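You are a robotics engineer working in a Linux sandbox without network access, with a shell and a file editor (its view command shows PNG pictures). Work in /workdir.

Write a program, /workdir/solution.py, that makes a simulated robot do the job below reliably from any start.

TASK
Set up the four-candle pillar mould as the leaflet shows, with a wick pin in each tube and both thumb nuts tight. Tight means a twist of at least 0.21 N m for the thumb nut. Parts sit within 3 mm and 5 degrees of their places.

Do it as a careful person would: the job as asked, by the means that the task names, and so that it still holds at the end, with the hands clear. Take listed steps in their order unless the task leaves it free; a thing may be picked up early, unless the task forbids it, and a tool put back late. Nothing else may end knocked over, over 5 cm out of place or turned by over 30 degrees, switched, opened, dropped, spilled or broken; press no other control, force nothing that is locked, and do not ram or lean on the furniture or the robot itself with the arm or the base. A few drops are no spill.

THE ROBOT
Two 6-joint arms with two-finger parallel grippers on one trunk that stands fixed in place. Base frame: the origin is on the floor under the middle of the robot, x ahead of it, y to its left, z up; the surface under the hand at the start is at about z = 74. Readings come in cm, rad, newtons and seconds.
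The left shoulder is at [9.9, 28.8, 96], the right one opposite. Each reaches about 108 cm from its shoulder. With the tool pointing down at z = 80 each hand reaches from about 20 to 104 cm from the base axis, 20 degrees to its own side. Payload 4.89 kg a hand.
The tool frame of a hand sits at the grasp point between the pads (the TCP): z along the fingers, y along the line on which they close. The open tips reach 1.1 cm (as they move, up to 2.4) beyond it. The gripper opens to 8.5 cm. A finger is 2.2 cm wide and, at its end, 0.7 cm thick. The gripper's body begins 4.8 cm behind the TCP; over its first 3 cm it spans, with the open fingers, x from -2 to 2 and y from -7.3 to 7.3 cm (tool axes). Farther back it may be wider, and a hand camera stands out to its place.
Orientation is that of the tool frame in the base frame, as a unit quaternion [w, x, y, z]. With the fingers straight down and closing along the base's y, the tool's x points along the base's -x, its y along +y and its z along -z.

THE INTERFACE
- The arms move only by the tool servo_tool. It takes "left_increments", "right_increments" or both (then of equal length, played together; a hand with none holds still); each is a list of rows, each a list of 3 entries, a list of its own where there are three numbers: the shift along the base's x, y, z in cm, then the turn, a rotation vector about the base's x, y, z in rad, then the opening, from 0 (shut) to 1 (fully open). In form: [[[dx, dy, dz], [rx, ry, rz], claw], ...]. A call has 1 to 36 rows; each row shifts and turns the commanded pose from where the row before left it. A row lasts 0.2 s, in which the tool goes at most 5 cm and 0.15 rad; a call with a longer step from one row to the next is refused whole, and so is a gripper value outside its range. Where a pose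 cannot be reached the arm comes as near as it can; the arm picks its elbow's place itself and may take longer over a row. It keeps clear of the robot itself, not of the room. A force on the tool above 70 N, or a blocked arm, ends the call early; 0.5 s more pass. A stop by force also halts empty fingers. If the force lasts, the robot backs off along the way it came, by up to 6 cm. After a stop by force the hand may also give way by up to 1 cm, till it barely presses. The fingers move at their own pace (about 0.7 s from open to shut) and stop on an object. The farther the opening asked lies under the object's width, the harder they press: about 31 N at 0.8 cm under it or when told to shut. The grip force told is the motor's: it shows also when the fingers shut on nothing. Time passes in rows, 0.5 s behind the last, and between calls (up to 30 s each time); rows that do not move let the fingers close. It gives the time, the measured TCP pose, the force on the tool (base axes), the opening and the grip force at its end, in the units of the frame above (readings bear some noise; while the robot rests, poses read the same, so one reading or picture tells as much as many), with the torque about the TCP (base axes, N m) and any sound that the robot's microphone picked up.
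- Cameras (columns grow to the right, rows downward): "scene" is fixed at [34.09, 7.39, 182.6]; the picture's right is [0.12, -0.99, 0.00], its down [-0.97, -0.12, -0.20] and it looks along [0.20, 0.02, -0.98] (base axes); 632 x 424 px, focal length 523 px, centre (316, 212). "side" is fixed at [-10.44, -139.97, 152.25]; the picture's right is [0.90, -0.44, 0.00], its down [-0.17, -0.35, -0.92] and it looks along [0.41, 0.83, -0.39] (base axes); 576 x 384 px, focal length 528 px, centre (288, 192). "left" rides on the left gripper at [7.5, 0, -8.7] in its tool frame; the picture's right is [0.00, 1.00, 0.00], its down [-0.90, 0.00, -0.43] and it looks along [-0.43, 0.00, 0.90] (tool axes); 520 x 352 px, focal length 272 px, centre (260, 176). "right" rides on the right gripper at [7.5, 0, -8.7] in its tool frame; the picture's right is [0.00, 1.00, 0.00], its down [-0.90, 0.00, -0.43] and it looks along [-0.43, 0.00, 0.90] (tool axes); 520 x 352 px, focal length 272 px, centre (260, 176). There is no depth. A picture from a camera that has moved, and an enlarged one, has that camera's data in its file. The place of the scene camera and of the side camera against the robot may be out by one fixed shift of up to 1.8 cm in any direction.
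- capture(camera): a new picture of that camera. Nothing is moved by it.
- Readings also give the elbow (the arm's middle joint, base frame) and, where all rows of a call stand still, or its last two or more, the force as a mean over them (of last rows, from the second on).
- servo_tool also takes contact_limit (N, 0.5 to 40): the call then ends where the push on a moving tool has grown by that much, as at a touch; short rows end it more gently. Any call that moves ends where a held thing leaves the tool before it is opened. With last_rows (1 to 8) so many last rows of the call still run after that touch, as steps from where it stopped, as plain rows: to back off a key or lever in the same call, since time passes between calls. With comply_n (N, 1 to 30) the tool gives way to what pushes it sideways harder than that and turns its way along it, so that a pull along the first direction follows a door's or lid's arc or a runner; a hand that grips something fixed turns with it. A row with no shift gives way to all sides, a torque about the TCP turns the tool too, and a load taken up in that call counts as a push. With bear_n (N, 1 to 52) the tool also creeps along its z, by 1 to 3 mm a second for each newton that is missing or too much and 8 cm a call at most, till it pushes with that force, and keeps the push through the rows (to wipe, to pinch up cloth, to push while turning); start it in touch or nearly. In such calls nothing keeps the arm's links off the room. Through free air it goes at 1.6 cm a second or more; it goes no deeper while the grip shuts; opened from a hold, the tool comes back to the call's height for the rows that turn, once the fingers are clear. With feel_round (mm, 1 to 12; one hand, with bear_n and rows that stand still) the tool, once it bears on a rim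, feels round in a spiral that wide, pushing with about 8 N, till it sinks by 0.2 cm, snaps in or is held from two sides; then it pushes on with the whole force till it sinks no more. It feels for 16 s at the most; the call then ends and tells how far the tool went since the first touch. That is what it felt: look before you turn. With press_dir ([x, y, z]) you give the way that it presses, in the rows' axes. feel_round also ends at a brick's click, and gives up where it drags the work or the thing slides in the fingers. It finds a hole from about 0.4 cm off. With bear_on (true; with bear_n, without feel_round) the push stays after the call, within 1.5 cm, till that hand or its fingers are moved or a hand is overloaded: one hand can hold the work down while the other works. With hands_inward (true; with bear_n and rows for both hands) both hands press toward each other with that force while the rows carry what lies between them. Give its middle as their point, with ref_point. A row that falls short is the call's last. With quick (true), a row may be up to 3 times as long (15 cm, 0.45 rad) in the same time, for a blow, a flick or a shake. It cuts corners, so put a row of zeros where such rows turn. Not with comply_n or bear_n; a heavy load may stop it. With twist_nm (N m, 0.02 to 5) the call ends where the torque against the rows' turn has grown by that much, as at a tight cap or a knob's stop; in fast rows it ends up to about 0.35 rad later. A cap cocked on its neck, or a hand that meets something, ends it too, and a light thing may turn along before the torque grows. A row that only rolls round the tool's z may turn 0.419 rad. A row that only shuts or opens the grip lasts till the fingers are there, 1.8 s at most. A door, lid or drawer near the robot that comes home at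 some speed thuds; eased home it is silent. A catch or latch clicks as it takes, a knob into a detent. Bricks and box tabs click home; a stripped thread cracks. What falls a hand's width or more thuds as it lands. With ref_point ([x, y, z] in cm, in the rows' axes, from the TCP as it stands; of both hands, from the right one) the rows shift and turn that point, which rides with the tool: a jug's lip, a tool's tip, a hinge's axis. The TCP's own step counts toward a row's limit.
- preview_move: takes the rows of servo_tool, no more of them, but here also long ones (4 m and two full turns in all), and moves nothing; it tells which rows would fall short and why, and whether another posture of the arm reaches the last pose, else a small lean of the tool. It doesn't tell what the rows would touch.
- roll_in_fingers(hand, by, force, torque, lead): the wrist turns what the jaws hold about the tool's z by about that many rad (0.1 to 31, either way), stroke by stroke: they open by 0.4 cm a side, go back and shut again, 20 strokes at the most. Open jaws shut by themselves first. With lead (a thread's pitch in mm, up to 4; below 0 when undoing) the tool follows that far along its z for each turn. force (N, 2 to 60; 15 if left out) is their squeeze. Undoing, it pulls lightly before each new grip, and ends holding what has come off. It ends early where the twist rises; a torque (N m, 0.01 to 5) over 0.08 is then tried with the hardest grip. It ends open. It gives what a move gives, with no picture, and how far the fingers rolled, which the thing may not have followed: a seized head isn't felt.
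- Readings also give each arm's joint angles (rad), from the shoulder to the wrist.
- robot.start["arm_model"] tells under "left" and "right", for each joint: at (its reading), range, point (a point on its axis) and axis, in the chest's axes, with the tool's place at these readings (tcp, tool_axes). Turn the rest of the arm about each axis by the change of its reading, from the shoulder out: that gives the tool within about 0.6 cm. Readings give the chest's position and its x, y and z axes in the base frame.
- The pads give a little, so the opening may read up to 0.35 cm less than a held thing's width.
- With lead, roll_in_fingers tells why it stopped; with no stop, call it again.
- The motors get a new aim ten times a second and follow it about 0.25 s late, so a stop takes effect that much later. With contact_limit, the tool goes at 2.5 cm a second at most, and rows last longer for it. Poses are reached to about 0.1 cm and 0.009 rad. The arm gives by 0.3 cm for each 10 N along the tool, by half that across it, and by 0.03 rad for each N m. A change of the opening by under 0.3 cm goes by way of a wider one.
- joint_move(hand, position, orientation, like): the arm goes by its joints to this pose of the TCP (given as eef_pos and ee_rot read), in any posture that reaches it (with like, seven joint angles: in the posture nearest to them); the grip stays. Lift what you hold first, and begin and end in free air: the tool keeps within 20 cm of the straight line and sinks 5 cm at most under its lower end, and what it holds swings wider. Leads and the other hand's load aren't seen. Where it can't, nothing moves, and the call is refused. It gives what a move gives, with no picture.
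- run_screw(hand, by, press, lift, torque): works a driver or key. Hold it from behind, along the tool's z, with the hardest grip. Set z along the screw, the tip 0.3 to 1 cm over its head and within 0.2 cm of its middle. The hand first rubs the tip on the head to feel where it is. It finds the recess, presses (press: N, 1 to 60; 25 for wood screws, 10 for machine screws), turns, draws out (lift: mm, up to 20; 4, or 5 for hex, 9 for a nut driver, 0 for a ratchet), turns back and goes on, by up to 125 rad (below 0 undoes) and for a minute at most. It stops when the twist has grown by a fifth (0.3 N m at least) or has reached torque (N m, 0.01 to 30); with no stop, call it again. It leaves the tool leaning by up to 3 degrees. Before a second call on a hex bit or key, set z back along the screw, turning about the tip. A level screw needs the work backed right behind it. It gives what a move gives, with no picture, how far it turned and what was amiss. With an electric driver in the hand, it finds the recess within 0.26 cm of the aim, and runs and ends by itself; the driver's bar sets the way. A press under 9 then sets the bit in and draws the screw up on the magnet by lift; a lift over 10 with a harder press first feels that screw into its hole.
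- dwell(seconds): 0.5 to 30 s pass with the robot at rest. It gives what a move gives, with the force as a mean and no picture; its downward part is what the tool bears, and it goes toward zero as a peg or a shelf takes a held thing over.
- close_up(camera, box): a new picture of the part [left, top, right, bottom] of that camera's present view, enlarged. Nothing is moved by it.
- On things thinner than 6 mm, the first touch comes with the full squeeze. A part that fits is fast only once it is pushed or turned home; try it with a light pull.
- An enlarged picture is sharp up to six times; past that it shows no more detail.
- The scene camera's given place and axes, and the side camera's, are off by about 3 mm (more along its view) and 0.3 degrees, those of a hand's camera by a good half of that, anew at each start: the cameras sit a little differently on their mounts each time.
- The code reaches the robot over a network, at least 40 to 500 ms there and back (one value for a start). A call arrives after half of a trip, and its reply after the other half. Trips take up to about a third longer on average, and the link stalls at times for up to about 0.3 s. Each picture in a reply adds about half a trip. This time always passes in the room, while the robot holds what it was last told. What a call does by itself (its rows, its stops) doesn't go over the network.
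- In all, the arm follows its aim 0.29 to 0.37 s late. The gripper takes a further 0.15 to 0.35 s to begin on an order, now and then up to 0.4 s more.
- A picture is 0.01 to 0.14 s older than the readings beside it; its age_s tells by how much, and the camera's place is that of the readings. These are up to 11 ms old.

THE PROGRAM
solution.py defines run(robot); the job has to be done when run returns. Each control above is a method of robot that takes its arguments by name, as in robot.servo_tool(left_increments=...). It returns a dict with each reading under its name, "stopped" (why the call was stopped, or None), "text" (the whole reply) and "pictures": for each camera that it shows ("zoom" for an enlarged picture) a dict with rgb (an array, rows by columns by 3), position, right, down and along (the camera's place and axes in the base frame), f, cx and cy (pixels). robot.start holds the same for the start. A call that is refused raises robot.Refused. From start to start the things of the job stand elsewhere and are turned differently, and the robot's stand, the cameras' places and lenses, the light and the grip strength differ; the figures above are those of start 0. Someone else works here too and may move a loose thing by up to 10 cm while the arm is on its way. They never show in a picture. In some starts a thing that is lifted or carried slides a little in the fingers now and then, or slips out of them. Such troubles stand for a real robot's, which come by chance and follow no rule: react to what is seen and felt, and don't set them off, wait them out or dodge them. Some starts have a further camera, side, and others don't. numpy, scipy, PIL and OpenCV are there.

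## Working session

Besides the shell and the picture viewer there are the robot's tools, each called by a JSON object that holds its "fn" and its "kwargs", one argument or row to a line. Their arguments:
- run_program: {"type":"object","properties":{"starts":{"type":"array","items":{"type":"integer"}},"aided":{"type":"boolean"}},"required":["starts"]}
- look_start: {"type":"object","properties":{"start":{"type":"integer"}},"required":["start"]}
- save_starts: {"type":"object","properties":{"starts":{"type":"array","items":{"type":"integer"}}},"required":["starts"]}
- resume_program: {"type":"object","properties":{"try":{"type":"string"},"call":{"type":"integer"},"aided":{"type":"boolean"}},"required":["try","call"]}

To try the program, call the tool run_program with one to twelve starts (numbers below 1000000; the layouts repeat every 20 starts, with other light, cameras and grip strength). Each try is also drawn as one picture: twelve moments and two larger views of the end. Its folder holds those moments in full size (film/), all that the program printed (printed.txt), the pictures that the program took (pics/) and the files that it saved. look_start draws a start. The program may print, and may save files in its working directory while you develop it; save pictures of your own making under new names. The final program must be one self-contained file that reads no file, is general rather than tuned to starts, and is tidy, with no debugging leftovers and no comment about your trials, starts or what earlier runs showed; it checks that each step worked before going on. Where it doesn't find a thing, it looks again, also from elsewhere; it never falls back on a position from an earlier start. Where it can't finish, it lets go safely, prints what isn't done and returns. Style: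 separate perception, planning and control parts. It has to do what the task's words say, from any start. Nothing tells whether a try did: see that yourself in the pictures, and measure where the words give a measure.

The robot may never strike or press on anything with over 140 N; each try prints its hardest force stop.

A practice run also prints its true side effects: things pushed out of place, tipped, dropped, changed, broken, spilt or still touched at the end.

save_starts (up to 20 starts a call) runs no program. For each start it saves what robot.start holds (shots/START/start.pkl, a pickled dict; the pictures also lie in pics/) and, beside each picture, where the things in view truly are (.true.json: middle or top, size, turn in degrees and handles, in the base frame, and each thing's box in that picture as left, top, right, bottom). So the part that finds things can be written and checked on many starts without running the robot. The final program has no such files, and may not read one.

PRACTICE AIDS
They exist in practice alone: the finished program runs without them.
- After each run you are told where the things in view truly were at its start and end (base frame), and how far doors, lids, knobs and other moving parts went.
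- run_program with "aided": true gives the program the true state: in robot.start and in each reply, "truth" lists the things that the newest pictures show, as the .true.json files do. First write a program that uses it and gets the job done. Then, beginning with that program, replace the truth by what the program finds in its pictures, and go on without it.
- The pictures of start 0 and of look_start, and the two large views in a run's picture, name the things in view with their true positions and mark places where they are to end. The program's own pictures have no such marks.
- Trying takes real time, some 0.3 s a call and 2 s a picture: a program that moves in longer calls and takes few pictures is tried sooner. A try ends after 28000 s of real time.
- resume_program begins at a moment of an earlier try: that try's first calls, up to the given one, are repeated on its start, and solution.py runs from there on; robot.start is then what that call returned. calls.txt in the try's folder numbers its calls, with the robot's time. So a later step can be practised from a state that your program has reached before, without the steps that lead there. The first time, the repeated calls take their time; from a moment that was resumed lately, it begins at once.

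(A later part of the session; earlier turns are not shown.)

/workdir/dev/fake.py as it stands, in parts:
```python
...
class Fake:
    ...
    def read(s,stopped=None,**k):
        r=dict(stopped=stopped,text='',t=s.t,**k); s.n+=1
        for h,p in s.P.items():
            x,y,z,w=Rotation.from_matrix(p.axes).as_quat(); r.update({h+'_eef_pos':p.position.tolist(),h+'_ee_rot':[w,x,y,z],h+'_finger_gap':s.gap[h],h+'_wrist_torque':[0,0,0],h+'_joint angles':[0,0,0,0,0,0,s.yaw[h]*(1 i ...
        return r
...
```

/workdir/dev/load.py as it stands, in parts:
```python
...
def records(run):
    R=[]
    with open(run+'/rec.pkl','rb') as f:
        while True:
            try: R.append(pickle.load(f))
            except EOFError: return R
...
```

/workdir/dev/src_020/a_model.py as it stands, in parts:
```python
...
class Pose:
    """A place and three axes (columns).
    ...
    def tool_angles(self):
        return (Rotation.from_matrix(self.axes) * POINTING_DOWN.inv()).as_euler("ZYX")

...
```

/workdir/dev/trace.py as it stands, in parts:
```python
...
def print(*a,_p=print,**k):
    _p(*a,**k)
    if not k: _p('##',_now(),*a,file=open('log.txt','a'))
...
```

{"fn": "run_program", "kwargs": {
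  "starts": [52,21,34,27]
}}

```text
start 52: the program ran to its end; ended at 2204 s after 784 calls; force stops 0; side effects: none; picture: runs/022_start52/film.png
truly, at the start (base frame, cm): wick pin middle [65.7, 29.4, 80.6], turned -93.0 degrees; mould seal middle [60.5, 41.9, 75.0], turned -23.0 degrees; mould tube middle [61.9, -18.6, 78.5], turned -7.0 degrees; wick pin middle [73.2, 12.0, 80.6], turned -98.0 degrees; mould seal middle [56.7, 2.8, 75.0], turned -164.0 degrees; mould tube middle [64.2, -34.7, 78.5], turned -62.0 degrees; wick pin middle [55.3, 10.9, 80.6], turned -92.0 degrees; mould seal middle [57.2, 18.2, 75.0], turned -108.0 degrees; mould tube middle [80.3, -26.1, 78.5], turned -103.0 degrees; wick pin middle [69.7, 18.8, 80.6], turned -75.0 degrees; mould seal middle [81.4, 38.0, 75.0], turned -120.0 degrees; mould tube middle [88.1, -36.3, 78.5], turned 80.0 degrees; pouring trough middle [89.2, -4.7, 75.1], turned -94.0 degrees; spacer sleeve middle [63.8, -8.1, 75.0], turned 151.0 degrees; spacer sleeve middle [65.3, -1.3, 75.0], turned -29.0 degrees; thumb nut middle [56.7, -36.4, 74.8], turned 47.0 degrees
truly, at the end (base frame, cm): wick pin middle [72.9, 2.2, 81.3], turned -57.0 degrees; mould seal middle [73.0, 2.2, 76.6], turned -113.0 degrees; mould tube middle [73.0, -14.0, 81.0], turned 83.0 degrees; wick pin middle [73.0, -3.3, 81.3], turned -50.0 degrees; mould seal middle [73.0, -8.6, 76.6], turned -76.0 degrees; mould tube middle [73.0, -3.2, 81.0], turned -152.0 degrees; wick pin middle [73.0, -14.1, 81.3], turned -130.0 degrees; mould seal middle [73.0, -14.1, 76.6], turned -20.0 degrees; mould tube middle [73.0, -8.7, 81.0], turned -13.0 degrees; wick pin middle [73.0, -8.7, 81.3], turned -83.0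 degrees; mould seal middle [73.0, -3.2, 76.6], turned 144.0 degrees; mould tube middle [73.0, 2.2, 81.0], turned -11.0 degrees; pouring trough middle [73.0, -6.0, 86.1], turned -90.0 degrees; spacer sleeve middle [73.0, -18.8, 86.9], turned -120.0 degrees; spacer sleeve middle [73.0, 6.8, 86.9], turned -120.0 degrees; thumb nut middle [73.0, 6.8, 88.7], turned 130.0 degrees
Trying again: the thumb nuts don't stay tight.
Trying again: the thumb nuts don't stay tight.
Trying again: the thumb nuts don't stay tight.
Stopping: too many steps went wrong. Not done: tightening the thumb nuts.

start 21: the program ran to its end; ended at 1667 s after 559 calls; force stops 0; side effects: none; picture: runs/022_start21/film.png
truly, at the start (base frame, cm): wick pin middle [63.0, 27.5, 80.6], turned -103.0 degrees; mould seal middle [70.5, 28.9, 75.0], turned -76.0 degrees; mould tube middle [86.9, -6.7, 78.5], turned 79.0 degrees; wick pin middle [62.1, 23.0, 80.6], turned -114.0 degrees; mould seal middle [80.7, 42.6, 75.0], turned -114.0 degrees; mould tube middle [79.3, -28.3, 78.5], turned -111.0 degrees; wick pin middle [62.4, 18.5, 80.6], turned -70.0 degrees; mould seal middle [79.9, 24.1, 75.0], turned -29.0 degrees; mould tube middle [56.9, -16.4, 78.5], turned 148.0 degrees; wick pin middle [59.0, 5.0, 80.6], turned -113.0 degrees; mould seal middle [54.9, -5.8, 75.0], turned 118.0 degrees; mould tube middle [68.7, -31.9, 78.5], turned 37.0 degrees; pouring trough middle [78.4, 0.7, 75.1], turned -85.0 degrees; spacer sleeve middle [52.2, 15.3, 75.0], turned 158.0 degrees; spacer sleeve middle [65.5, -20.6, 75.0], turned -56.0 degrees; thumb nut middle [48.2, -29.9, 74.8], turned 82.0 degrees
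truly, at the end (base frame, cm): wick pin middle [68.0, 7.1, 81.3], turned -69.0 degrees; mould seal middle [68.0, 1.7, 76.6], turned -170.0 degrees; mould tube middle [68.1, 7.2, 81.0], turned -12.0 degrees; wick pin middle [68.0, 1.7, 81.3], turned -101.0 degrees; mould seal middle [68.1, 7.2, 76.6], turned 153.0 degrees; mould tube middle [68.1, -3.7, 81.0], turned -21.0 degrees; wick pin middle [68.0, -3.7, 81.3], turned -82.0 degrees; mould seal middle [68.0, -3.7, 76.6], turned 59.0 degrees; mould tube middle [68.0, -9.0, 81.0], turned -122.0 degrees; wick pin middle [68.0, -9.1, 81.3], turned -150.0 degrees; mould seal middle [68.0, -9.0, 76.6], turned -148.0 degrees; mould tube middle [68.1, 1.7, 81.0], turned -53.0 degrees; pouring trough middle [68.0, -1.0, 86.1], turned -90.0 degrees; spacer sleeve middle [68.0, -13.8, 86.9], turned -109.0 degrees; spacer sleeve middle [68.1, 11.8, 86.9], turned 169.0 degrees; thumb nut middle [68.0, 11.8, 88.7], turned 131.0 degrees
Trying again: the thumb nuts don't stay tight.

start 34: the program ran to its end; ended at 1482 s after 513 calls; force stops 0; side effects: none; picture: runs/022_start34/film.png
truly, at the start (base frame, cm): wick pin middle [53.0, 35.1, 80.6], turned -105.0 degrees; mould seal middle [72.0, 18.3, 75.0], turned 120.0 degrees; mould tube middle [61.7, -36.2, 78.5], turned -33.0 degrees; wick pin middle [62.7, 23.0, 80.6], turned -70.0 degrees; mould seal middle [46.4, 10.2, 75.0], turned 160.0 degrees; mould tube middle [51.8, -20.9, 78.5], turned -20.0 degrees; wick pin middle [55.4, 20.3, 80.6], turned -88.0 degrees; mould seal middle [46.5, 21.2, 75.0], turned -68.0 degrees; mould tube middle [60.0, -29.3, 78.5], turned 72.0 degrees; wick pin middle [54.6, 10.3, 80.6], turned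 -75.0 degrees; mould seal middle [69.6, 39.9, 75.0], turned -24.0 degrees; mould tube middle [82.8, -21.9, 78.5], turned 176.0 degrees; pouring trough middle [73.6, -4.1, 75.1], turned -93.0 degrees; spacer sleeve middle [75.8, -22.6, 75.0], turned 46.0 degrees; spacer sleeve middle [52.5, 1.9, 75.0], turned 147.0 degrees; thumb nut middle [50.1, -3.4, 74.8], turned 129.0 degrees
truly, at the end (base frame, cm): wick pin middle [62.5, 7.0, 81.3], turned -73.0 degrees; mould seal middle [62.4, -3.7, 76.6], turned -146.0 degrees; mould tube middle [62.5, 7.0, 81.0], turned -123.0 degrees; wick pin middle [62.4, 1.6, 81.3], turned -58.0 degrees; mould seal middle [62.4, -9.1, 76.6], turned -98.0 degrees; mould tube middle [62.4, -9.1, 81.0], turned 75.0 degrees; wick pin middle [62.4, -3.7, 81.3], turned -99.0 degrees; mould seal middle [62.4, 1.6, 76.6], turned -159.0 degrees; mould tube middle [62.5, 1.6, 81.0], turned 11.0 degrees; wick pin middle [62.4, -9.1, 81.3], turned -106.0 degrees; mould seal middle [62.5, 7.0, 76.6], turned -116.0 degrees; mould tube middle [62.4, -3.7, 81.0], turned -94.0 degrees; pouring trough middle [62.4, -1.1, 86.1], turned -90.0 degrees; spacer sleeve middle [62.4, -13.9, 86.9], turned 135.0 degrees; spacer sleeve middle [62.5, 11.7, 86.9], turned 72.0 degrees; thumb nut middle [62.4, -13.9, 88.7], turned 131.0 degrees
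Trying again: the seal slipped out of the fingers.
Trying again: the arm was stopped on its way.
Trying again: the thumb nut slipped out of the fingers.
Trying again: the fingers missed the thumb nut.

start 27: the program ran to its end; ended at 1747 s after 582 calls; force stops 0; side effects: none; picture: runs/022_start27/film.png
truly, at the start (base frame, cm): wick pin middle [58.2, 32.4, 80.6], turned -88.0 degrees; mould seal middle [78.2, 34.8, 75.0], turned 177.0 degrees; mould tube middle [87.1, -30.3, 78.5], turned 66.0 degrees; wick pin middle [54.3, 22.4, 80.6], turned -85.0 degrees; mould seal middle [71.4, 18.3, 75.0], turned -111.0 degrees; mould tube middle [53.0, -24.0, 78.5], turned 53.0 degrees; wick pin middle [59.9, 22.8, 80.6], turned -110.0 degrees; mould seal middle [51.2, 12.5, 75.0], turned 16.0 degrees; mould tube middle [72.8, -39.1, 78.5], turned -179.0 degrees; wick pin middle [59.9, 15.0, 80.6], turned -68.0 degrees; mould seal middle [56.0, -0.2, 75.0], turned 99.0 degrees; mould tube middle [63.5, -25.8, 78.5], turned -87.0 degrees; pouring trough middle [82.0, -9.6, 75.1], turned -109.0 degrees; spacer sleeve middle [51.7, -14.5, 75.0], turned -5.0 degrees; spacer sleeve middle [53.3, -33.9, 75.0], turned 15.0 degrees; thumb nut middle [54.4, -7.2, 74.8], turned -13.0 degrees
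truly, at the end (base frame, cm): wick pin middle [67.9, 2.1, 81.3], turned -47.0 degrees; mould seal middle [67.8, 2.1, 76.6], turned 83.0 degrees; mould tube middle [67.9, -3.2, 81.0], turned -23.0 degrees; wick pin middle [67.9, -3.2, 81.3], turned -58.0 degrees; mould seal middle [67.9, -8.6, 76.6], turned -11.0 degrees; mould tube middle [67.9, -8.6, 81.0], turned 144.0 degrees; wick pin middle [67.9, -14.0, 81.3], turned -147.0 degrees; mould seal middle [67.9, -3.2, 76.6], turned -76.0 degrees; mould tube middle [67.8, 2.1, 81.0], turned 91.0 degrees; wick pin middle [67.9, -8.6, 81.3], turned -80.0 degrees; mould seal middle [68.0, -14.0, 76.6], turned -168.0 degrees; mould tube middle [68.0, -14.0, 81.0], turned 4.0 degrees; pouring trough middle [67.9, -5.9, 86.1], turned -90.0 degrees; spacer sleeve middle [67.9, -18.7, 86.9], turned 85.0 degrees; spacer sleeve middle [67.9, 6.8, 86.9], turned -75.0 degrees; thumb nut middle [67.9, -18.8, 88.7], turned 11.0 degrees
Trying again: the thumb nut slipped out of the fingers.
```

```bash
cd /workdir; for s in 52 21 34 27; do echo == $s; grep -h "TWIST\|ROLL\|##\|END" runs/022_start$s/log.txt | sed 's/np.float64//g' | cut -c1-260 | head -42; done
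```

```text
== 52
     ROLL [384 1049.2] (25, 0.1) 24.993000000000002 [72.94 -18.83 90.96]
     ROLL [404 1198.1] (25, 0.1) 24.994 [73.02 6.76 90.97]
     TWIST [414 1219.4] False [(None, -0.02, 26.9), (None, -0.01, 26.1), (None, 0.0, 26.8), (None, 0.02, 26.8), (None, -0.01, 0.1)] turned 0.188
     ROLL [415 1269.6] (16, 0.1) 9.966 [72.97 6.77 90.80]
     ROLL [416 1281.3] (-2.5, 0.29) 2.496 [72.97 6.76 90.85]
     TWIST [426 1303.1] False [(None, 0.0, 26.8), (None, 0.05, 26.5), (None, 0.0, 26.7), (None, 0.01, 27.4), (None, -0.01, 0.1)] turned 0.196
     ROLL [427 1353.4] (16, 0.29) 10.315 [72.98 -18.84 90.73]
     TWIST [438 1374.5] False [(None, -0.05, 27.2), (None, 0.11, 26.3), (None, 0.04, 27.4), (None, 0.04, 26.7), (None, -0.03, 0.1)] turned 0.190
     ROLL [439 1391.3] (16, 0.29) 0.628 [72.99 6.75 90.89]
     TWIST [450 1414.1] False [(None, -0.04, 26.8), (None, 0.18, 26.4), (None, 0.1, 26.6), (None, 0.06, 26.7), (None, -0.02, 0.0)] turned 0.188
     ROLL [451 1426.4] (16, 0.29) 0.0 [73.02 -18.84 90.80]
     TWIST [462 1444.7] True [(None, 0.01, 26.9), ('stopped in row 3 (right hand):', -0.11, 26.5), (None, -0.12, 26.6), (None, -0.02, 26.9), (None, -0.03, 0.0)] turned 0.008
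     TWIST [473 1467.7] False [(None, 0.08, 26.7), (None, 0.15, 26.7), (None, 0.11, 26.4), (None, 0.1, 26.6), (None, -0.04, 0.1)] turned 0.188
     ROLL [474 1479.9] (16, 0.29) 0.017 [72.99 -18.83 90.87]
     TWIST [485 1498.0] True [(None, 0.0, 26.6), ('stopped in row 3 (right hand):', -0.02, 26.5), (None, -0.02, 26.5), (None, 0.01, 26.4), (None, 0.01, 0.1)] turned 0.012
     TWIST [495 1520.1] False [(None, -0.04, 26.8), (None, 0.23, 26.5), (None, 0.08, 26.7), (None, 0.07, 26.8), (None, -0.02, 0.0)] turned 0.190
     ROLL [496 1532.6] (16, 0.29) 0.017 [73.05 -18.82 90.89]
     TWIST [506 1549.9] True [(None, 0.03, 26.8), ('stopped in row 4 (right hand):', -0.09, 27.0), (None, -0.01, 27.2), (None, -0.04, 27.0), (None, -0.01, 0.0)] turned 0.024
     TWIST [516 1570.8] False [(None, -0.05, 27.1), (None, 0.17, 25.1), (None, 0.01, 24.7), (None, 0.0, 25.0), (None, -0.01, 0.1)] turned 0.190
     ROLL [517 1583.0] (16, 0.29) 0.017 [73.00 -18.82 90.85]
     TWIST [529 1603.2] True [(None, 0.03, 26.5), ('stopped in row 4 (right hand):', -0.08, 26.8), (None, -0.01, 27.0), (None, -0.05, 26.7), (None, 0.03, 0.1)] turned 0.018
## [529 1603.2] Trying again: the thumb nuts don't stay tight.
     TWIST [540 1620.5] True [(None, -0.03, 26.9), ('stopped in row 4 (right hand):', -0.01, 27.0), (None, -0.01, 26.1), (None, 0.01, 27.3), (None, -0.01, 0.1)] turned 0.024
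     TWIST [550 1641.2] False [(None, -0.01, 26.6), (None, 0.03, 27.1), (None, 0.04, 26.2), (None, 0.0, 26.5), (None, 0.01, 0.0)] turned 0.190
     ROLL [551 1653.7] (16, 0.29) 0.017 [73.04 -18.83 90.89]
     TWIST [562 1673.6] True [(None, 0.0, 26.7), ('stopped in row 5 (right hand):', -0.05, 26.7), (None, -0.03, 27.1), (None, 0.0, 26.8), (None, -0.02, 0.2)] turned 0.042
     TWIST [574 1697.4] False [(None, -0.07, 26.9), (None, 0.11, 26.8), (None, 0.06, 27.1), (None, 0.04, 26.6), (None, 0.0, 0.1)] turned 0.188
     ROLL [575 1710.2] (16, 0.29) 0.017 [73.01 -18.81 90.87]
     TWIST [588 1732.4] True [(None, -0.01, 26.7), ('stopped in row 5 (right hand):', -0.02, 27.1), (None, 0.01, 26.9), (None, 0.0, 26.7), (None, 0.01, 0.0)] turned 0.046
     TWIST [598 1753.5] False [(None, -0.04, 27.0), (None, 0.16, 27.2), (None, 0.09, 26.5), (None, -0.02, 26.9), (None, -0.01, 0.1)] turned 0.188
     ROLL [599 1766.0] (16, 0.29) 0.017 [73.02 -18.83 90.87]
     TWIST [610 1785.8] True [(None, -0.07, 26.6), ('stopped in row 5 (right hand):', 0.0, 26.8), (None, 0.02, 26.9), (None, 0.02, 26.6), (None, 0.01, 0.0)] turned 0.044
     TWIST [620 1807.5] False [(None, -0.08, 27.1), (None, 0.16, 27.4), (None, 0.12, 26.1), (None, -0.03, 27.0), (None, 0.0, 0.1)] turned 0.194
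     ROLL [621 1820.3] (16, 0.29) 0.017 [73.04 -18.80 90.75]
     TWIST [633 1841.3] True [(None, 0.0, 26.8), ('stopped in row 5 (right hand):', -0.05, 26.5), (None, -0.01, 27.0), (None, -0.02, 26.6), (None, 0.0, 0.1)] turned 0.040
     TWIST [643 1862.9] False [(None, 0.0, 27.0), (None, 0.12, 26.8), (None, 0.04, 27.0), (None, 0.11, 26.6), (None, 0.02, 0.0)] turned 0.188
     ROLL [644 1875.5] (16, 0.29) 0.017 [72.97 -18.80 90.92]
     TWIST [655 1895.2] True [(None, 0.03, 26.7), ('stopped in row 7 (right hand):', -0.14, 26.7), (None, -0.06, 26.4), (None, -0.08, 27.0), (None, 0.04, 0.0)] turned 0.058
## [655 1895.2] Trying again: the thumb nuts don't stay tight.
     TWIST [665 1912.6] True [(None, -0.08, 27.1), ('stopped in row 7 (right hand):', -0.04, 26.6), (None, -0.02, 26.4), (None, 0.0, 26.5), (None, 0.0, 0.1)] turned 0.070
     TWIST [677 1937.4] False [(None, -0.11, 26.4), (None, 0.14, 26.5), (None, 0.01, 26.8), (None, -0.05, 26.4), (None, 0.0, 0.0)] turned 0.192
     ROLL [678 1949.9] (16, 0.29) 0.017 [73.05 -18.81 90.93]
== 21
     ROLL [365 968.5] (25, 0.1) 24.993 [68.01 -13.79 90.94]
     ROLL [386 1120.2] (25, 0.1) 24.993 [68.04 11.79 90.82]
     TWIST [396 1140.4] False [(None, 0.01, 30.9), (None, 0.01, 31.0), (None, 0.04, 31.2), (None, 0.01, 30.5), (None, 0.01, 0.1)] turned 0.192
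     ROLL [397 1192.2] (16, 0.1) 10.263 [68.01 11.79 90.55]
     ROLL [398 1204.0] (-2.5, 0.29) 2.496 [67.98 11.82 90.60]
     TWIST [409 1227.3] False [(None, 0.05, 31.3), (None, 0.03, 31.3), (None, 0.0, 30.2), (None, -0.01, 31.0), (None, -0.04, 0.1)] turned 0.190
     ROLL [410 1277.8] (16, 0.29) 10.263 [67.98 -13.80 90.58]
     TWIST [420 1297.6] False [(None, 0.0, 31.2), (None, 0.05, 31.2), (None, 0.04, 30.9), (None, 0.1, 30.6), (None, -0.02, 0.2)] turned 0.194
     ROLL [421 1325.9] (16, 0.29) 1.937 [68.02 11.78 90.81]
     TWIST [431 1345.7] True [(None, -0.14, 30.6), ('stopped in row 13 (right hand)', 0.0, 31.4), (None, -0.04, 30.9), (None, 0.03, 30.4), (None, 0.0, 0.1)] turned 0.134
     TWIST [441 1366.6] False [(None, -0.05, 30.9), (None, 0.11, 31.0), (None, 0.12, 30.4), (None, 0.04, 30.9), (None, 0.02, 0.2)] turned 0.188
     ROLL [442 1379.3] (16, 0.29) 0.0 [68.08 11.78 90.87]
     TWIST [452 1398.9] True [(None, -0.08, 30.5), ('stopped in row 13 (right hand)', -0.1, 30.8), (None, -0.05, 30.5), (None, 0.06, 30.8), (None, -0.01, 0.0)] turned 0.132
     TWIST [462 1420.1] False [(None, 0.09, 30.7), (None, 0.13, 30.5), (None, 0.11, 31.1), (None, 0.08, 30.6), (None, 0.01, 0.1)] turned 0.198
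     ROLL [463 1432.7] (16, 0.29) 0.0 [68.01 11.79 90.95]
     TWIST [475 1456.1] True [(None, 0.01, 30.4), ('stopped in row 15 (right hand)', -0.15, 30.2), (None, -0.07, 30.7), (None, 0.06, 30.8), (None, 0.01, 0.1)] turned 0.146
     TWIST [486 1479.0] False [(None, -0.05, 30.6), (None, 0.11, 31.1), (None, 0.1, 31.0), (None, 0.02, 31.4), (None, -0.03, 0.0)] turned 0.192
     ROLL [487 1492.0] (16, 0.29) 0.0 [68.12 11.76 90.86]
     TWIST [498 1513.8] True [(None, -0.17, 30.6), ('stopped in row 14 (right hand)', -0.03, 30.8), (None, 0.06, 31.1), (None, -0.01, 31.0), (None, -0.01, 0.0)] turned 0.142
     TWIST [508 1534.1] False [(None, 0.02, 30.5), (None, 0.08, 31.0), (None, 0.09, 30.8), (None, 0.06, 30.5), (None, 0.01, 0.0)] turned 0.188
     ROLL [509 1546.8] (16, 0.29) 0.0 [68.09 11.76 90.91]
## [509 1546.8] Trying again: the thumb nuts don't stay tight.
     TWIST [519 1566.8] False [(None, 0.0, 30.5), (None, 0.13, 30.9), (None, 0.08, 30.3), (None, 0.02, 30.5), (None, 0.0, 0.1)] turned 0.188
     ROLL [520 1579.4] (16, 0.1) 0.0 [68.09 11.80 90.92]
     ROLL [521 1592.8] (-2.5, 0.29) 0.0 [68.10 11.80 90.92]
     TWIST [531 1613.0] True [(None, -0.09, 30.9), ('stopped in row 14 (right hand)', 0.0, 30.9), (None, 0.05, 30.8), (None, 0.05, 30.7), (None, -0.01, 0.1)] turned 0.142
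     TWIST [541 1631.8] True [(None, -0.02, 30.9), ('stopped in row 10 (right hand)', -0.08, 30.7), (None, -0.01, 30.5), (None, -0.01, 30.7), (None, 0.02, 0.1)] turned 0.102
     TWIST [551 1651.7] True [(None, 0.04, 30.6), ('stopped in row 13 (right hand)', -0.03, 31.1), (None, -0.05, 30.7), (None, 0.0, 30.7), (None, 0.02, 0.0)] turned 0.136
END [559 1666.7] real 4400
== 34
## [115 244.0] Trying again: the seal slipped out of the fingers.
## [116 244.9] Trying again: the arm was stopped on its way.
     ROLL [372 969.4] (25, 0.1) 24.993 [62.44 -13.89 90.87]
## [383 996.8] Trying again: the thumb nut slipped out of the fingers.
## [394 1021.9] Trying again: the fingers missed the thumb nut.
     ROLL [417 1174.9] (25, 0.1) 24.993 [62.55 11.75 91.00]
     TWIST [427 1194.4] False [(None, -0.03, 36.8), (None, 0.01, 36.8), (None, -0.03, 37.0), (None, 0.0, 36.6), (None, 0.03, 0.0)] turned 0.194
     ROLL [428 1245.4] (16, 0.1) 10.734 [62.50 11.74 90.65]
     ROLL [429 1256.9] (-2.5, 0.29) 2.496 [62.50 11.71 90.67]
     TWIST [439 1277.4] False [(None, -0.05, 36.6), (None, -0.01, 36.5), (None, 0.05, 36.4), (None, -0.03, 36.0), (None, -0.02, 0.1)] turned 0.192
     ROLL [440 1326.8] (16, 0.29) 10.315 [62.41 -13.88 90.58]
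     TWIST [450 1347.3] False [(None, 0.0, 36.5), (None, 0.08, 36.7), (None, 0.08, 36.9), (None, 0.08, 36.5), (None, -0.01, 0.0)] turned 0.200
     ROLL [451 1362.8] (16, 0.29) 0.454 [62.45 11.72 90.78]
     TWIST [461 1380.0] True [(None, -0.11, 36.6), ('stopped in row 8 (right hand):', -0.06, 36.9), (None, 0.07, 36.8), (None, 0.02, 36.6), (None, 0.0, 0.1)] turned 0.076
     TWIST [472 1401.6] False [(None, 0.01, 36.7), (None, 0.0, 36.5), (None, 0.0, 37.0), (None, -0.03, 36.5), (None, -0.02, 0.0)] turned 0.194
     ROLL [473 1414.2] (16, 0.29) 0.017 [62.52 11.71 90.88]
     TWIST [483 1431.6] True [(None, -0.14, 36.4), ('stopped in row 9 (right hand):', -0.12, 37.0), (None, -0.14, 37.3), (None, 0.06, 36.3), (None, 0.01, 0.1)] turned 0.086
     TWIST [494 1448.3] True [(None, -0.01, 36.2), ('stopped in row 4 (right hand):', -0.14, 36.7), (None, -0.07, 36.8), (None, 0.0, 36.7), (None, -0.02, 0.1)] turned 0.012
     TWIST [505 1468.0] True [(None, -0.12, 36.9), ('stopped in row 9 (right hand):', -0.02, 36.5), (None, -0.05, 36.2), (None, 0.03, 37.1), (None, 0.02, 0.1)] turned 0.090
END [513 1481.5] real 3625
== 27
     ROLL [389 1056.5] (25, 0.1) 24.993000000000002 [67.96 -18.83 91.03]
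## [399 1082.8] Trying again: the thumb nut slipped out of the fingers.
     ROLL [452 1347.2] (25, 0.1) 24.993000000000002 [67.95 6.85 90.80]
     TWIST [464 1372.0] False [(None, 0.01, 42.2), (None, 0.03, 41.5), (None, 0.03, 42.3), (None, 0.02, 42.1), (None, 0.0, 0.1)] turned 0.194
     ROLL [465 1423.4] (16, 0.1) 10.699 [67.89 6.79 90.61]
     ROLL [466 1435.2] (-2.5, 0.29) 2.496 [67.87 6.82 90.66]
     TWIST [477 1458.2] False [(None, 0.01, 41.9), (None, -0.02, 41.9), (None, -0.03, 41.4), (None, -0.01, 42.3), (None, -0.02, 0.1)] turned 0.194
     ROLL [478 1509.7] (16, 0.29) 10.245 [67.87 -18.77 90.72]
     TWIST [488 1530.5] False [(None, -0.03, 42.2), (None, 0.07, 41.7), (None, 0.04, 42.0), (None, 0.05, 41.3), (None, -0.02, 0.0)] turned 0.190
     ROLL [489 1547.7] (16, 0.29) 1.431 [67.91 6.82 90.84]
     TWIST [499 1569.2] True [(None, 0.03, 41.5), ('stopped in row 7 (left hand): ', -0.04, 41.6), (None, -0.11, 41.9), (None, -0.04, 41.9), (None, 0.0, 0.1)] turned 0.064
     TWIST [511 1593.5] False [(None, 0.04, 42.3), (None, 0.21, 41.7), (None, 0.04, 42.1), (None, -0.01, 41.8), (None, 0.0, 0.1)] turned 0.196
     ROLL [512 1606.5] (16, 0.29) 0.0 [67.88 6.81 90.85]
     TWIST [524 1628.4] True [(None, -0.02, 41.6), ('stopped in row 8 (left hand): ', -0.06, 41.9), (None, -0.05, 42.1), (None, -0.09, 41.6), (None, 0.01, 0.0)] turned 0.074
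     TWIST [536 1653.0] False [(None, -0.1, 42.3), (None, 0.07, 41.5), (None, -0.1, 42.2), (None, -0.08, 41.5), (None, 0.0, 0.1)] turned 0.198
     ROLL [537 1666.0] (16, 0.29) 0.0 [67.86 6.84 90.82]
     TWIST [547 1685.2] True [(None, -0.03, 41.3), ('stopped in row 6 (left hand): ', 0.01, 42.4), (None, -0.01, 41.7), (None, -0.04, 42.2), (None, 0.0, 0.0)] turned 0.058
     TWIST [559 1705.3] True [(None, 0.0, 41.4), ('stopped in row 4 (left hand): ', -0.27, 41.9), (None, 0.01, 41.8), (None, 0.07, 41.4), (None, 0.02, 0.1)] turned 0.004
     TWIST [574 1731.9] True [(None, -0.04, 41.2), ('stopped in row 7 (left hand): ', 0.05, 42.2), (None, -0.05, 41.9), (None, 0.03, 41.5), (None, -0.02, 0.0)] turned 0.058
END [582 1747.2] real 4198
```

```bash
cd /workdir/dev; grep -h "servo_tool" ../runs/022_start52/log.txt | tail -3 | cut -c1-600; cat > tmp.py <<'EOF'
exec(open("load.py").read())
for run,lo,hi in (('022_start52',428,497),('022_start27',488,538)):
    R=records('../runs/'+run)
    for r in R:
        if r['tag']=='call' and lo<=r['n']<=hi and r['name']!='capture':
            q=r['reply']; h='left' if '27' in run else 'right'; w,x,y,z=q[h+'_ee_rot']; P=Pose(np.array(q[h+'_eef_pos']),Rotation.from_quat([x,y,z,w]).as_matrix())
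            if P.position[2]<92: print(r['n'],r['name'][:5],'tw' if 'twist_nm' in r['args'] else '  ',q['t'],P.position,P.tool_angles.round(3),q[h+'_wrist_torque'],q[h+'_ft_force'],q[h+'_finger_gap'],q.get('strokes'),q.get('fingers rolled'),(q['stopped'] or '')[:200])
EOF
python3 tmp.py; grep -h " base " ../runs/022_start52/log.txt | tail -22
```

```text
   [732 t=2076.8] servo_tool stopped in row 10 (right hand): the torque grew by the amount asked; t []
   [754 t=2133.1] servo_tool stopped in row 10 (right hand): the torque grew by the amount asked; t []
   [779 t=2192.7] servo_tool stopped in row 10 (right hand): the torque grew by the amount asked; t []
432 servo    1363.1 [72.99  7.03 90.94] [-0.004  0.004 -0.002] [0.03, 0.04, 0.02] [-0.4, 0.7, 0.4] 4.64 None None 
433 servo    1364.5 [73.01  6.92 90.85] [-0.004  0.004 -0.002] [0.02, -0.01, 0.02] [-1.0, 0.2, 0.2] 4.64 None None 
434 servo    1366.0 [73.02  6.76 90.88] [-0.006  0.004 -0.004] [-0.01, 0.04, -0.05] [-0.7, -4.3, 0.9] 2.9 None None 
435 servo tw 1370.4 [73.02  6.74 90.88] [-0.194 -0.002 -0.002] [-0.04, 0.01, 0.11] [0.5, 0.0, 0.0] 2.88 None None 
436 dwell    1371.7 [73.02  6.74 90.88] [-0.194 -0.002 -0.002] [0.05, 0.0, 0.04] [0.3, -0.5, -1.0] 2.88 None None 
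437 dwell    1372.9 [73.02  6.74 90.88] [-0.194 -0.002 -0.002] [0.03, -0.03, 0.04] [-0.3, 0.1, -0.1] 2.88 None None 
438 servo    1374.5 [73.02  6.74 90.88] [-0.194 -0.002 -0.002] [0.03, -0.02, -0.03] [0.4, -0.4, -0.4] 4.65 None None 
439 roll_    1391.3 [72.99  6.75 90.89] [0.032 0.002 0.   ] [-0.01, 0.04, -0.01] [-0.1, 0.1, 0.5] 4.44 2 0.628 the twist at the wrist rose to the torque asked for
444 servo    1400.9 [ 73.16 -18.72  90.81] [-0.002  0.002  0.006] [0.02, -0.03, 0.01] [-0.7, -0.3, -1.0] 4.62 None None 
445 servo    1402.3 [ 73.   -18.73  90.81] [-0.002  0.002  0.006] [0.02, 0.02, -0.02] [0.5, 0.2, -0.4] 4.62 None None 
446 servo    1403.8 [ 73.02 -18.83  90.82] [-0.002  0.002  0.004] [0.13, 0.02, -0.04] [-0.6, -2.7, 0.5] 2.99 None None 
447 servo tw 1409.8 [ 73.02 -18.83  90.8 ] [-0.188  0.004 -0.   ] [-0.15, -0.01, 0.18] [0.0, -3.0, 0.5] 2.87 None None 
448 dwell    1411.0 [ 73.02 -18.83  90.8 ] [-0.19   0.004  0.002] [0.0, -0.03, 0.1] [-0.5, -3.5, -0.4] 2.87 None None 
449 dwell    1412.3 [ 73.02 -18.83  90.8 ] [-0.19   0.004  0.002] [-0.1, 0.06, 0.06] [0.3, -3.7, 0.3] 2.87 None None 
450 servo    1414.1 [ 73.02 -18.83  90.8 ] [-0.19   0.004  0.002] [0.04, 0.0, -0.02] [-1.0, -0.2, -0.7] 4.64 None None 
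451 roll_    1426.4 [ 73.02 -18.84  90.8 ] [-0.233  0.004  0.002] [0.03, 0.0, -0.05] [0.6, -0.3, 0.0] 4.43 2 0.0 the twist at the wrist rose to the torque asked for
456 servo    1436.0 [73.11  6.77 90.87] [-0.004  0.002  0.002] [-0.02, 0.02, -0.01] [-0.2, -0.6, 0.3] 4.61 None None 
457 servo    1437.4 [72.97  6.83 90.79] [-0.004  0.002  0.002] [0.04, -0.01, 0.03] [-0.5, -0.1, -0.2] 4.61 None None 
458 servo    1439.4 [72.96  6.77 90.8 ] [-0.004  0.002  0.002] [-0.02, -0.05, 0.01] [0.4, -2.5, -0.2] 2.91 None None 
459 servo tw 1440.8 [72.96  6.77 90.8 ] [-0.016  0.002 -0.   ] [-0.05, -0.02, -0.11] [0.5, -0.3, -0.7] 2.91 None None stopped in row 3 (right hand): the torque grew by the amount asked; the commanded pose is now the measured one
460 dwell    1442.0 [72.96  6.77 90.8 ] [-0.012  0.002 -0.   ] [0.12, 0.05, -0.12] [-1.3, 0.2, -0.7] 2.91 None None 
461 dwell    1443.2 [72.96  6.77 90.8 ] [-0.012  0.002 -0.   ] [0.05, 0.05, -0.02] [-0.3, -0.2, 0.6] 2.91 None None 
462 servo    1444.7 [72.96  6.77 90.8 ] [-0.012  0.002 -0.   ] [-0.04, 0.02, -0.03] [0.2, 0.2, -0.1] 4.65 None None 
467 servo    1454.4 [ 73.03 -18.83  90.76] [-0.002 -0.006 -0.006] [0.0, 0.0, -0.02] [-0.9, -0.3, 0.2] 4.63 None None 
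468 servo    1455.8 [ 72.93 -18.83  90.86] [-0.002 -0.006 -0.006] [0.02, -0.04, 0.0] [0.7, -0.1, -0.4] 4.63 None None 
469 servo    1457.3 [ 72.93 -18.79  90.86] [-0.002 -0.006 -0.004] [-0.07, 0.02, 0.08] [0.3, 1.2, -0.3] 3.01 None None 
470 servo tw 1463.0 [ 73.   -18.81  90.92] [-0.188 -0.002 -0.002] [0.12, -0.05, 0.15] [-0.2, 0.6, 0.1] 2.89 None None 
471 dwell    1464.2 [ 73.   -18.81  90.92] [-0.19  -0.002 -0.002] [-0.05, -0.03, 0.11] [-0.3, 0.6, -0.6] 2.89 None None 
472 dwell    1465.4 [ 73.   -18.81  90.93] [-0.19  -0.002 -0.002] [-0.12, 0.0, 0.1] [0.4, 0.3, 0.7] 2.89 None None 
473 servo    1467.7 [ 72.99 -18.82  90.99] [-0.19  -0.002 -0.002] [0.0, 0.0, -0.04] [0.5, 0.0, 0.4] 4.67 None None 
474 roll_    1479.9 [ 72.99 -18.83  90.87] [-0.212 -0.002 -0.002] [-0.02, 0.0, 0.0] [0.1, -0.1, 0.6] 4.45 2 0.017 the twist at the wrist rose to the torque asked for
479 servo    1489.6 [73.01  7.03 90.97] [-0.004 -0.004  0.   ] [-0.02, -0.01, -0.01] [0.5, 0.0, 0.4] 4.63 None None 
480 servo    1491.0 [73.01  6.91 90.85] [-0.004 -0.004  0.   ] [-0.03, 0.02, 0.01] [0.1, 0.7, -0.7] 4.63 None None 
481 servo    1492.5 [73.02  6.8  90.87] [ 0.    -0.004 -0.004] [-0.05, 0.03, 0.0] [-0.3, -3.2, 1.1] 2.88 None None 
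482 servo tw 1494.1 [73.04  6.79 90.87] [-0.016 -0.002  0.   ] [-0.02, -0.05, -0.02] [0.5, -0.1, -0.9] 2.93 None None stopped in row 3 (right hand): the torque grew by the amount asked; the commanded pose is now the measured one
483 dwell    1495.3 [73.04  6.79 90.87] [-0.016 -0.002  0.   ] [-0.05, 0.01, -0.02] [0.5, 0.7, -0.4] 2.93 None None 
484 dwell    1496.6 [73.04  6.79 90.87] [-0.016 -0.002  0.   ] [-0.06, -0.06, 0.01] [0.1, 0.0, 0.1] 2.93 None None 
485 servo    1498.0 [73.04  6.79 90.88] [-0.016 -0.002 -0.002] [0.0, 0.03, 0.01] [0.5, -0.2, 0.5] 4.64 None None 
490 servo    1507.7 [ 72.95 -18.75  90.88] [-0.006 -0.004 -0.006] [-0.04, 0.0, 0.02] [-0.7, 0.5, 0.7] 4.63 None None 
491 servo    1509.7 [ 72.92 -18.77  90.93] [-0.008 -0.004 -0.008] [0.11, 0.03, -0.04] [-0.9, -2.9, -0.5] 3.01 None None 
492 servo tw 1515.7 [ 73.04 -18.81  90.89] [-0.196 -0.003 -0.008] [-0.15, 0.02, 0.23] [0.9, -6.1, 0.0] 2.86 None None 
493 dwell    1517.0 [ 73.04 -18.81  90.9 ] [-0.196 -0.003 -0.006] [0.1, -0.05, 0.08] [-0.4, -6.2, 1.1] 2.86 None None 
494 dwell    1518.2 [ 73.04 -18.81  90.9 ] [-0.196 -0.003 -0.006] [0.03, 0.0, 0.07] [-0.1, -5.4, 1.0] 2.86 None None 
495 servo    1520.1 [ 73.04 -18.82  90.89] [-0.196 -0.003 -0.006] [0.01, 0.0, -0.02] [0.7, -0.4, 0.3] 4.62 None None 
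496 roll_    1532.6 [ 73.05 -18.82  90.89] [-0.239 -0.002 -0.004] [0.01, -0.04, 0.02] [0.3, -1.1, 0.2] 4.41 2 0.017 the twist at the wrist rose to the torque asked for
488 servo    1530.5 [67.86  6.82 90.86] [-0.186 -0.004  0.002] [0.0, 0.02, -0.02] [0.1, -0.1, 0.1] 4.57 None None 
489 roll_    1547.7 [67.91  6.82 90.84] [-2.284 -0.004 -0.002] [-0.03, -0.03, -0.03] [0.4, 0.1, -0.3] 4.47 3 1.431 the twist at the wrist rose to the torque asked for
494 servo    1559.7 [ 67.96 -18.74  90.79] [0.    0.006 0.002] [0.02, 0.01, 0.0] [0.4, 0.1, 0.4] 4.62 None None 
495 servo    1562.2 [ 67.99 -18.78  90.84] [-0.004  0.002 -0.004] [-0.14, 0.06, 0.03] [-0.7, -1.0, 1.1] 2.93 None None 
496 servo tw 1565.2 [ 67.99 -18.78  90.84] [-0.064  0.002 -0.002] [-0.09, 0.02, -0.04] [1.0, -2.1, 0.7] 2.87 None None stopped in row 7 (left hand): the torque grew by the amount asked; the commanded pose is now the measured one
497 dwell    1566.4 [ 67.99 -18.78  90.84] [-0.064  0.002 -0.002] [0.08, -0.15, -0.11] [1.8, -1.6, -0.4] 2.87 None None 
498 dwell    1567.7 [ 67.99 -18.78  90.84] [-0.064  0.002 -0.   ] [0.26, 0.05, -0.04] [-0.2, 0.6, 0.4] 2.87 None None 
499 servo    1569.2 [ 67.99 -18.78  90.83] [-0.064  0.002 -0.   ] [0.0, 0.01, 0.0] [-0.5, -0.4, -0.1] 4.62 None None 
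504 servo    1579.1 [67.99  6.83 90.84] [0.002 0.004 0.008] [0.03, 0.04, 0.0] [-0.4, 0.0, -0.7] 4.58 None None 
505 servo    1580.7 [67.99  6.83 90.85] [0.002 0.004 0.008] [-0.02, -0.04, 0.02] [-0.1, 0.4, 0.4] 4.58 None None 
506 servo    1582.2 [67.94  6.9  90.87] [0.002 0.004 0.008] [0.02, -0.02, -0.02] [0.8, -0.8, 0.3] 4.58 None None 
507 servo    1583.8 [67.95  6.79 90.86] [0.002 0.004 0.004] [-0.31, 0.03, 0.04] [-0.3, -1.9, 1.3] 3.0 None None 
508 servo tw 1589.2 [67.96  6.79 90.86] [-0.192  0.004  0.002] [-0.11, 0.0, 0.21] [3.0, -5.3, 0.3] 2.93 None None 
509 dwell    1590.5 [67.95  6.79 90.85] [-0.194  0.004 -0.   ] [0.2, -0.03, 0.04] [-1.4, -3.3, 1.8] 2.93 None None 
510 dwell    1591.8 [67.96  6.8  90.85] [-0.194  0.002 -0.002] [-0.35, 0.05, -0.01] [-1.1, -5.3, 0.3] 2.9 None None 
511 servo    1593.5 [67.92  6.98 90.83] [-0.194  0.007  0.005] [-0.03, 0.01, 0.0] [0.2, -0.6, -0.5] 4.59 None None 
512 roll_    1606.5 [67.88  6.81 90.85] [-0.235  0.008  0.001] [0.0, 0.0, -0.05] [0.4, -0.9, 0.1] 4.46 2 0.0 the twist at the wrist rose to the torque asked for
517 servo    1616.3 [ 68.01 -18.51  90.8 ] [ 0.004 -0.006  0.002] [0.01, 0.0, 0.01] [-0.5, -0.6, -0.1] 4.65 None None 
518 servo    1618.0 [ 68.05 -18.78  90.8 ] [ 0.004 -0.006  0.002] [0.0, 0.01, -0.02] [0.0, -0.4, 1.2] 4.65 None None 
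519 servo    1619.5 [ 67.89 -18.71  90.81] [ 0.004 -0.006  0.002] [0.02, 0.01, 0.0] [-1.2, 1.0, -0.7] 4.65 None None 
520 servo    1621.2 [ 67.89 -18.78  90.87] [ 0.002 -0.006  0.002] [0.17, -0.02, -0.02] [2.3, -4.3, 0.5] 2.9 None None 
521 servo tw 1624.3 [ 67.94 -18.78  90.87] [-0.07  -0.004  0.   ] [0.12, 0.01, -0.06] [0.0, -1.7, 0.5] 2.91 None None stopped in row 8 (left hand): the torque grew by the amount asked; the commanded pose is now the measured one
522 dwell    1625.6 [ 67.94 -18.78  90.87] [-0.07  -0.004  0.   ] [0.07, -0.07, -0.05] [0.1, -2.1, -0.3] 2.91 None None 
523 dwell    1626.9 [ 67.94 -18.78  90.87] [-0.07  -0.004  0.   ] [0.3, -0.09, -0.09] [1.3, -1.1, -0.8] 2.91 None None 
524 servo    1628.4 [ 67.94 -18.78  90.87] [-0.07  -0.004  0.002] [0.02, 0.0, 0.01] [0.2, 0.7, -0.1] 4.6 None None 
529 servo    1638.3 [67.98  6.91 90.82] [0.002 0.004 0.006] [0.02, -0.02, -0.03] [0.2, -1.0, 0.2] 4.6 None None 
530 servo    1639.8 [67.98  6.91 90.82] [0.002 0.004 0.006] [0.01, 0.03, -0.01] [0.0, -0.4, -0.5] 4.6 None None 
531 servo    1641.3 [67.88  6.96 90.8 ] [0.002 0.004 0.006] [0.0, -0.01, -0.01] [-0.3, 0.3, -0.2] 4.6 None None 
532 servo    1643.4 [67.88  6.84 90.82] [0.002 0.004 0.   ] [0.26, -0.03, -0.1] [1.3, -3.8, 0.1] 3.0 None None 
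533 servo tw 1648.3 [67.84  6.85 90.82] [-0.192 -0.002  0.   ] [-0.1, 0.01, 0.07] [0.2, -2.7, 0.9] 2.92 None None 
534 dwell    1649.5 [67.85  6.84 90.83] [-0.196  0.     0.004] [-0.34, 0.0, -0.1] [-1.4, -4.7, -0.9] 2.92 None None 
535 dwell    1650.8 [67.85  6.84 90.82] [-0.196  0.     0.004] [-0.31, 0.02, -0.08] [-1.5, -3.0, 0.5] 2.92 None None 
536 servo    1653.0 [67.85  6.84 90.83] [-0.196  0.     0.004] [-0.02, 0.01, 0.0] [0.2, 0.3, 0.9] 4.64 None None 
537 roll_    1666.0 [67.86  6.84 90.82] [-0.273  0.001  0.004] [0.01, 0.03, -0.01] [0.8, 0.2, 1.0] 4.43 2 0.0 the twist at the wrist rose to the torque asked for
     base [374 894.8] True [-0.03 -0.08] 0.0002 0.99
     base [395 1049.2] True [0.05 0.06] -0.0020 0.98
     base [430 1353.4] True [0.02 0.05] 0.0007 1.00
     base [442 1391.3] True [-0.00 -0.05] -0.0008 1.00
     base [465 1444.7] True [-0.04 -0.05] -0.0022 1.00
     base [477 1479.9] True [0.04 0.07] 0.0005 1.00
     base [488 1498.0] True [-0.02 -0.05] 0.0015 1.00
     base [554 1653.7] True [0.03 0.05] -0.0009 1.00
     base [565 1673.6] True [0.01 -0.07] -0.0014 1.00
     base [578 1710.2] True [-0.04 0.08] 0.0015 1.00
     base [591 1732.4] True [-0.02 -0.06] -0.0011 1.00
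     base [602 1766.0] True [0.03 0.06] 0.0001 1.00
     base [613 1785.8] True [-0.01 -0.06] 0.0005 1.00
     base [624 1820.3] True [0.03 0.04] -0.0021 1.00
     base [647 1875.5] True [0.02 0.05] 0.0019 1.00
     base [691 1968.9] True [-0.04 -0.06] 0.0014 1.00
     base [703 2003.4] True [0.01 0.07] 0.0036 1.00
     base [715 2025.2] True [-0.01 -0.06] -0.0038 1.00
     base [726 2059.2] True [0.02 0.05] 0.0003 1.00
     base [738 2080.8] True [-0.00 -0.06] -0.0004 1.00
     base [750 2117.0] True [0.00 0.05] 0.0010 1.00
     base [774 2176.3] True [-0.02 0.05] -0.0008 1.00
```

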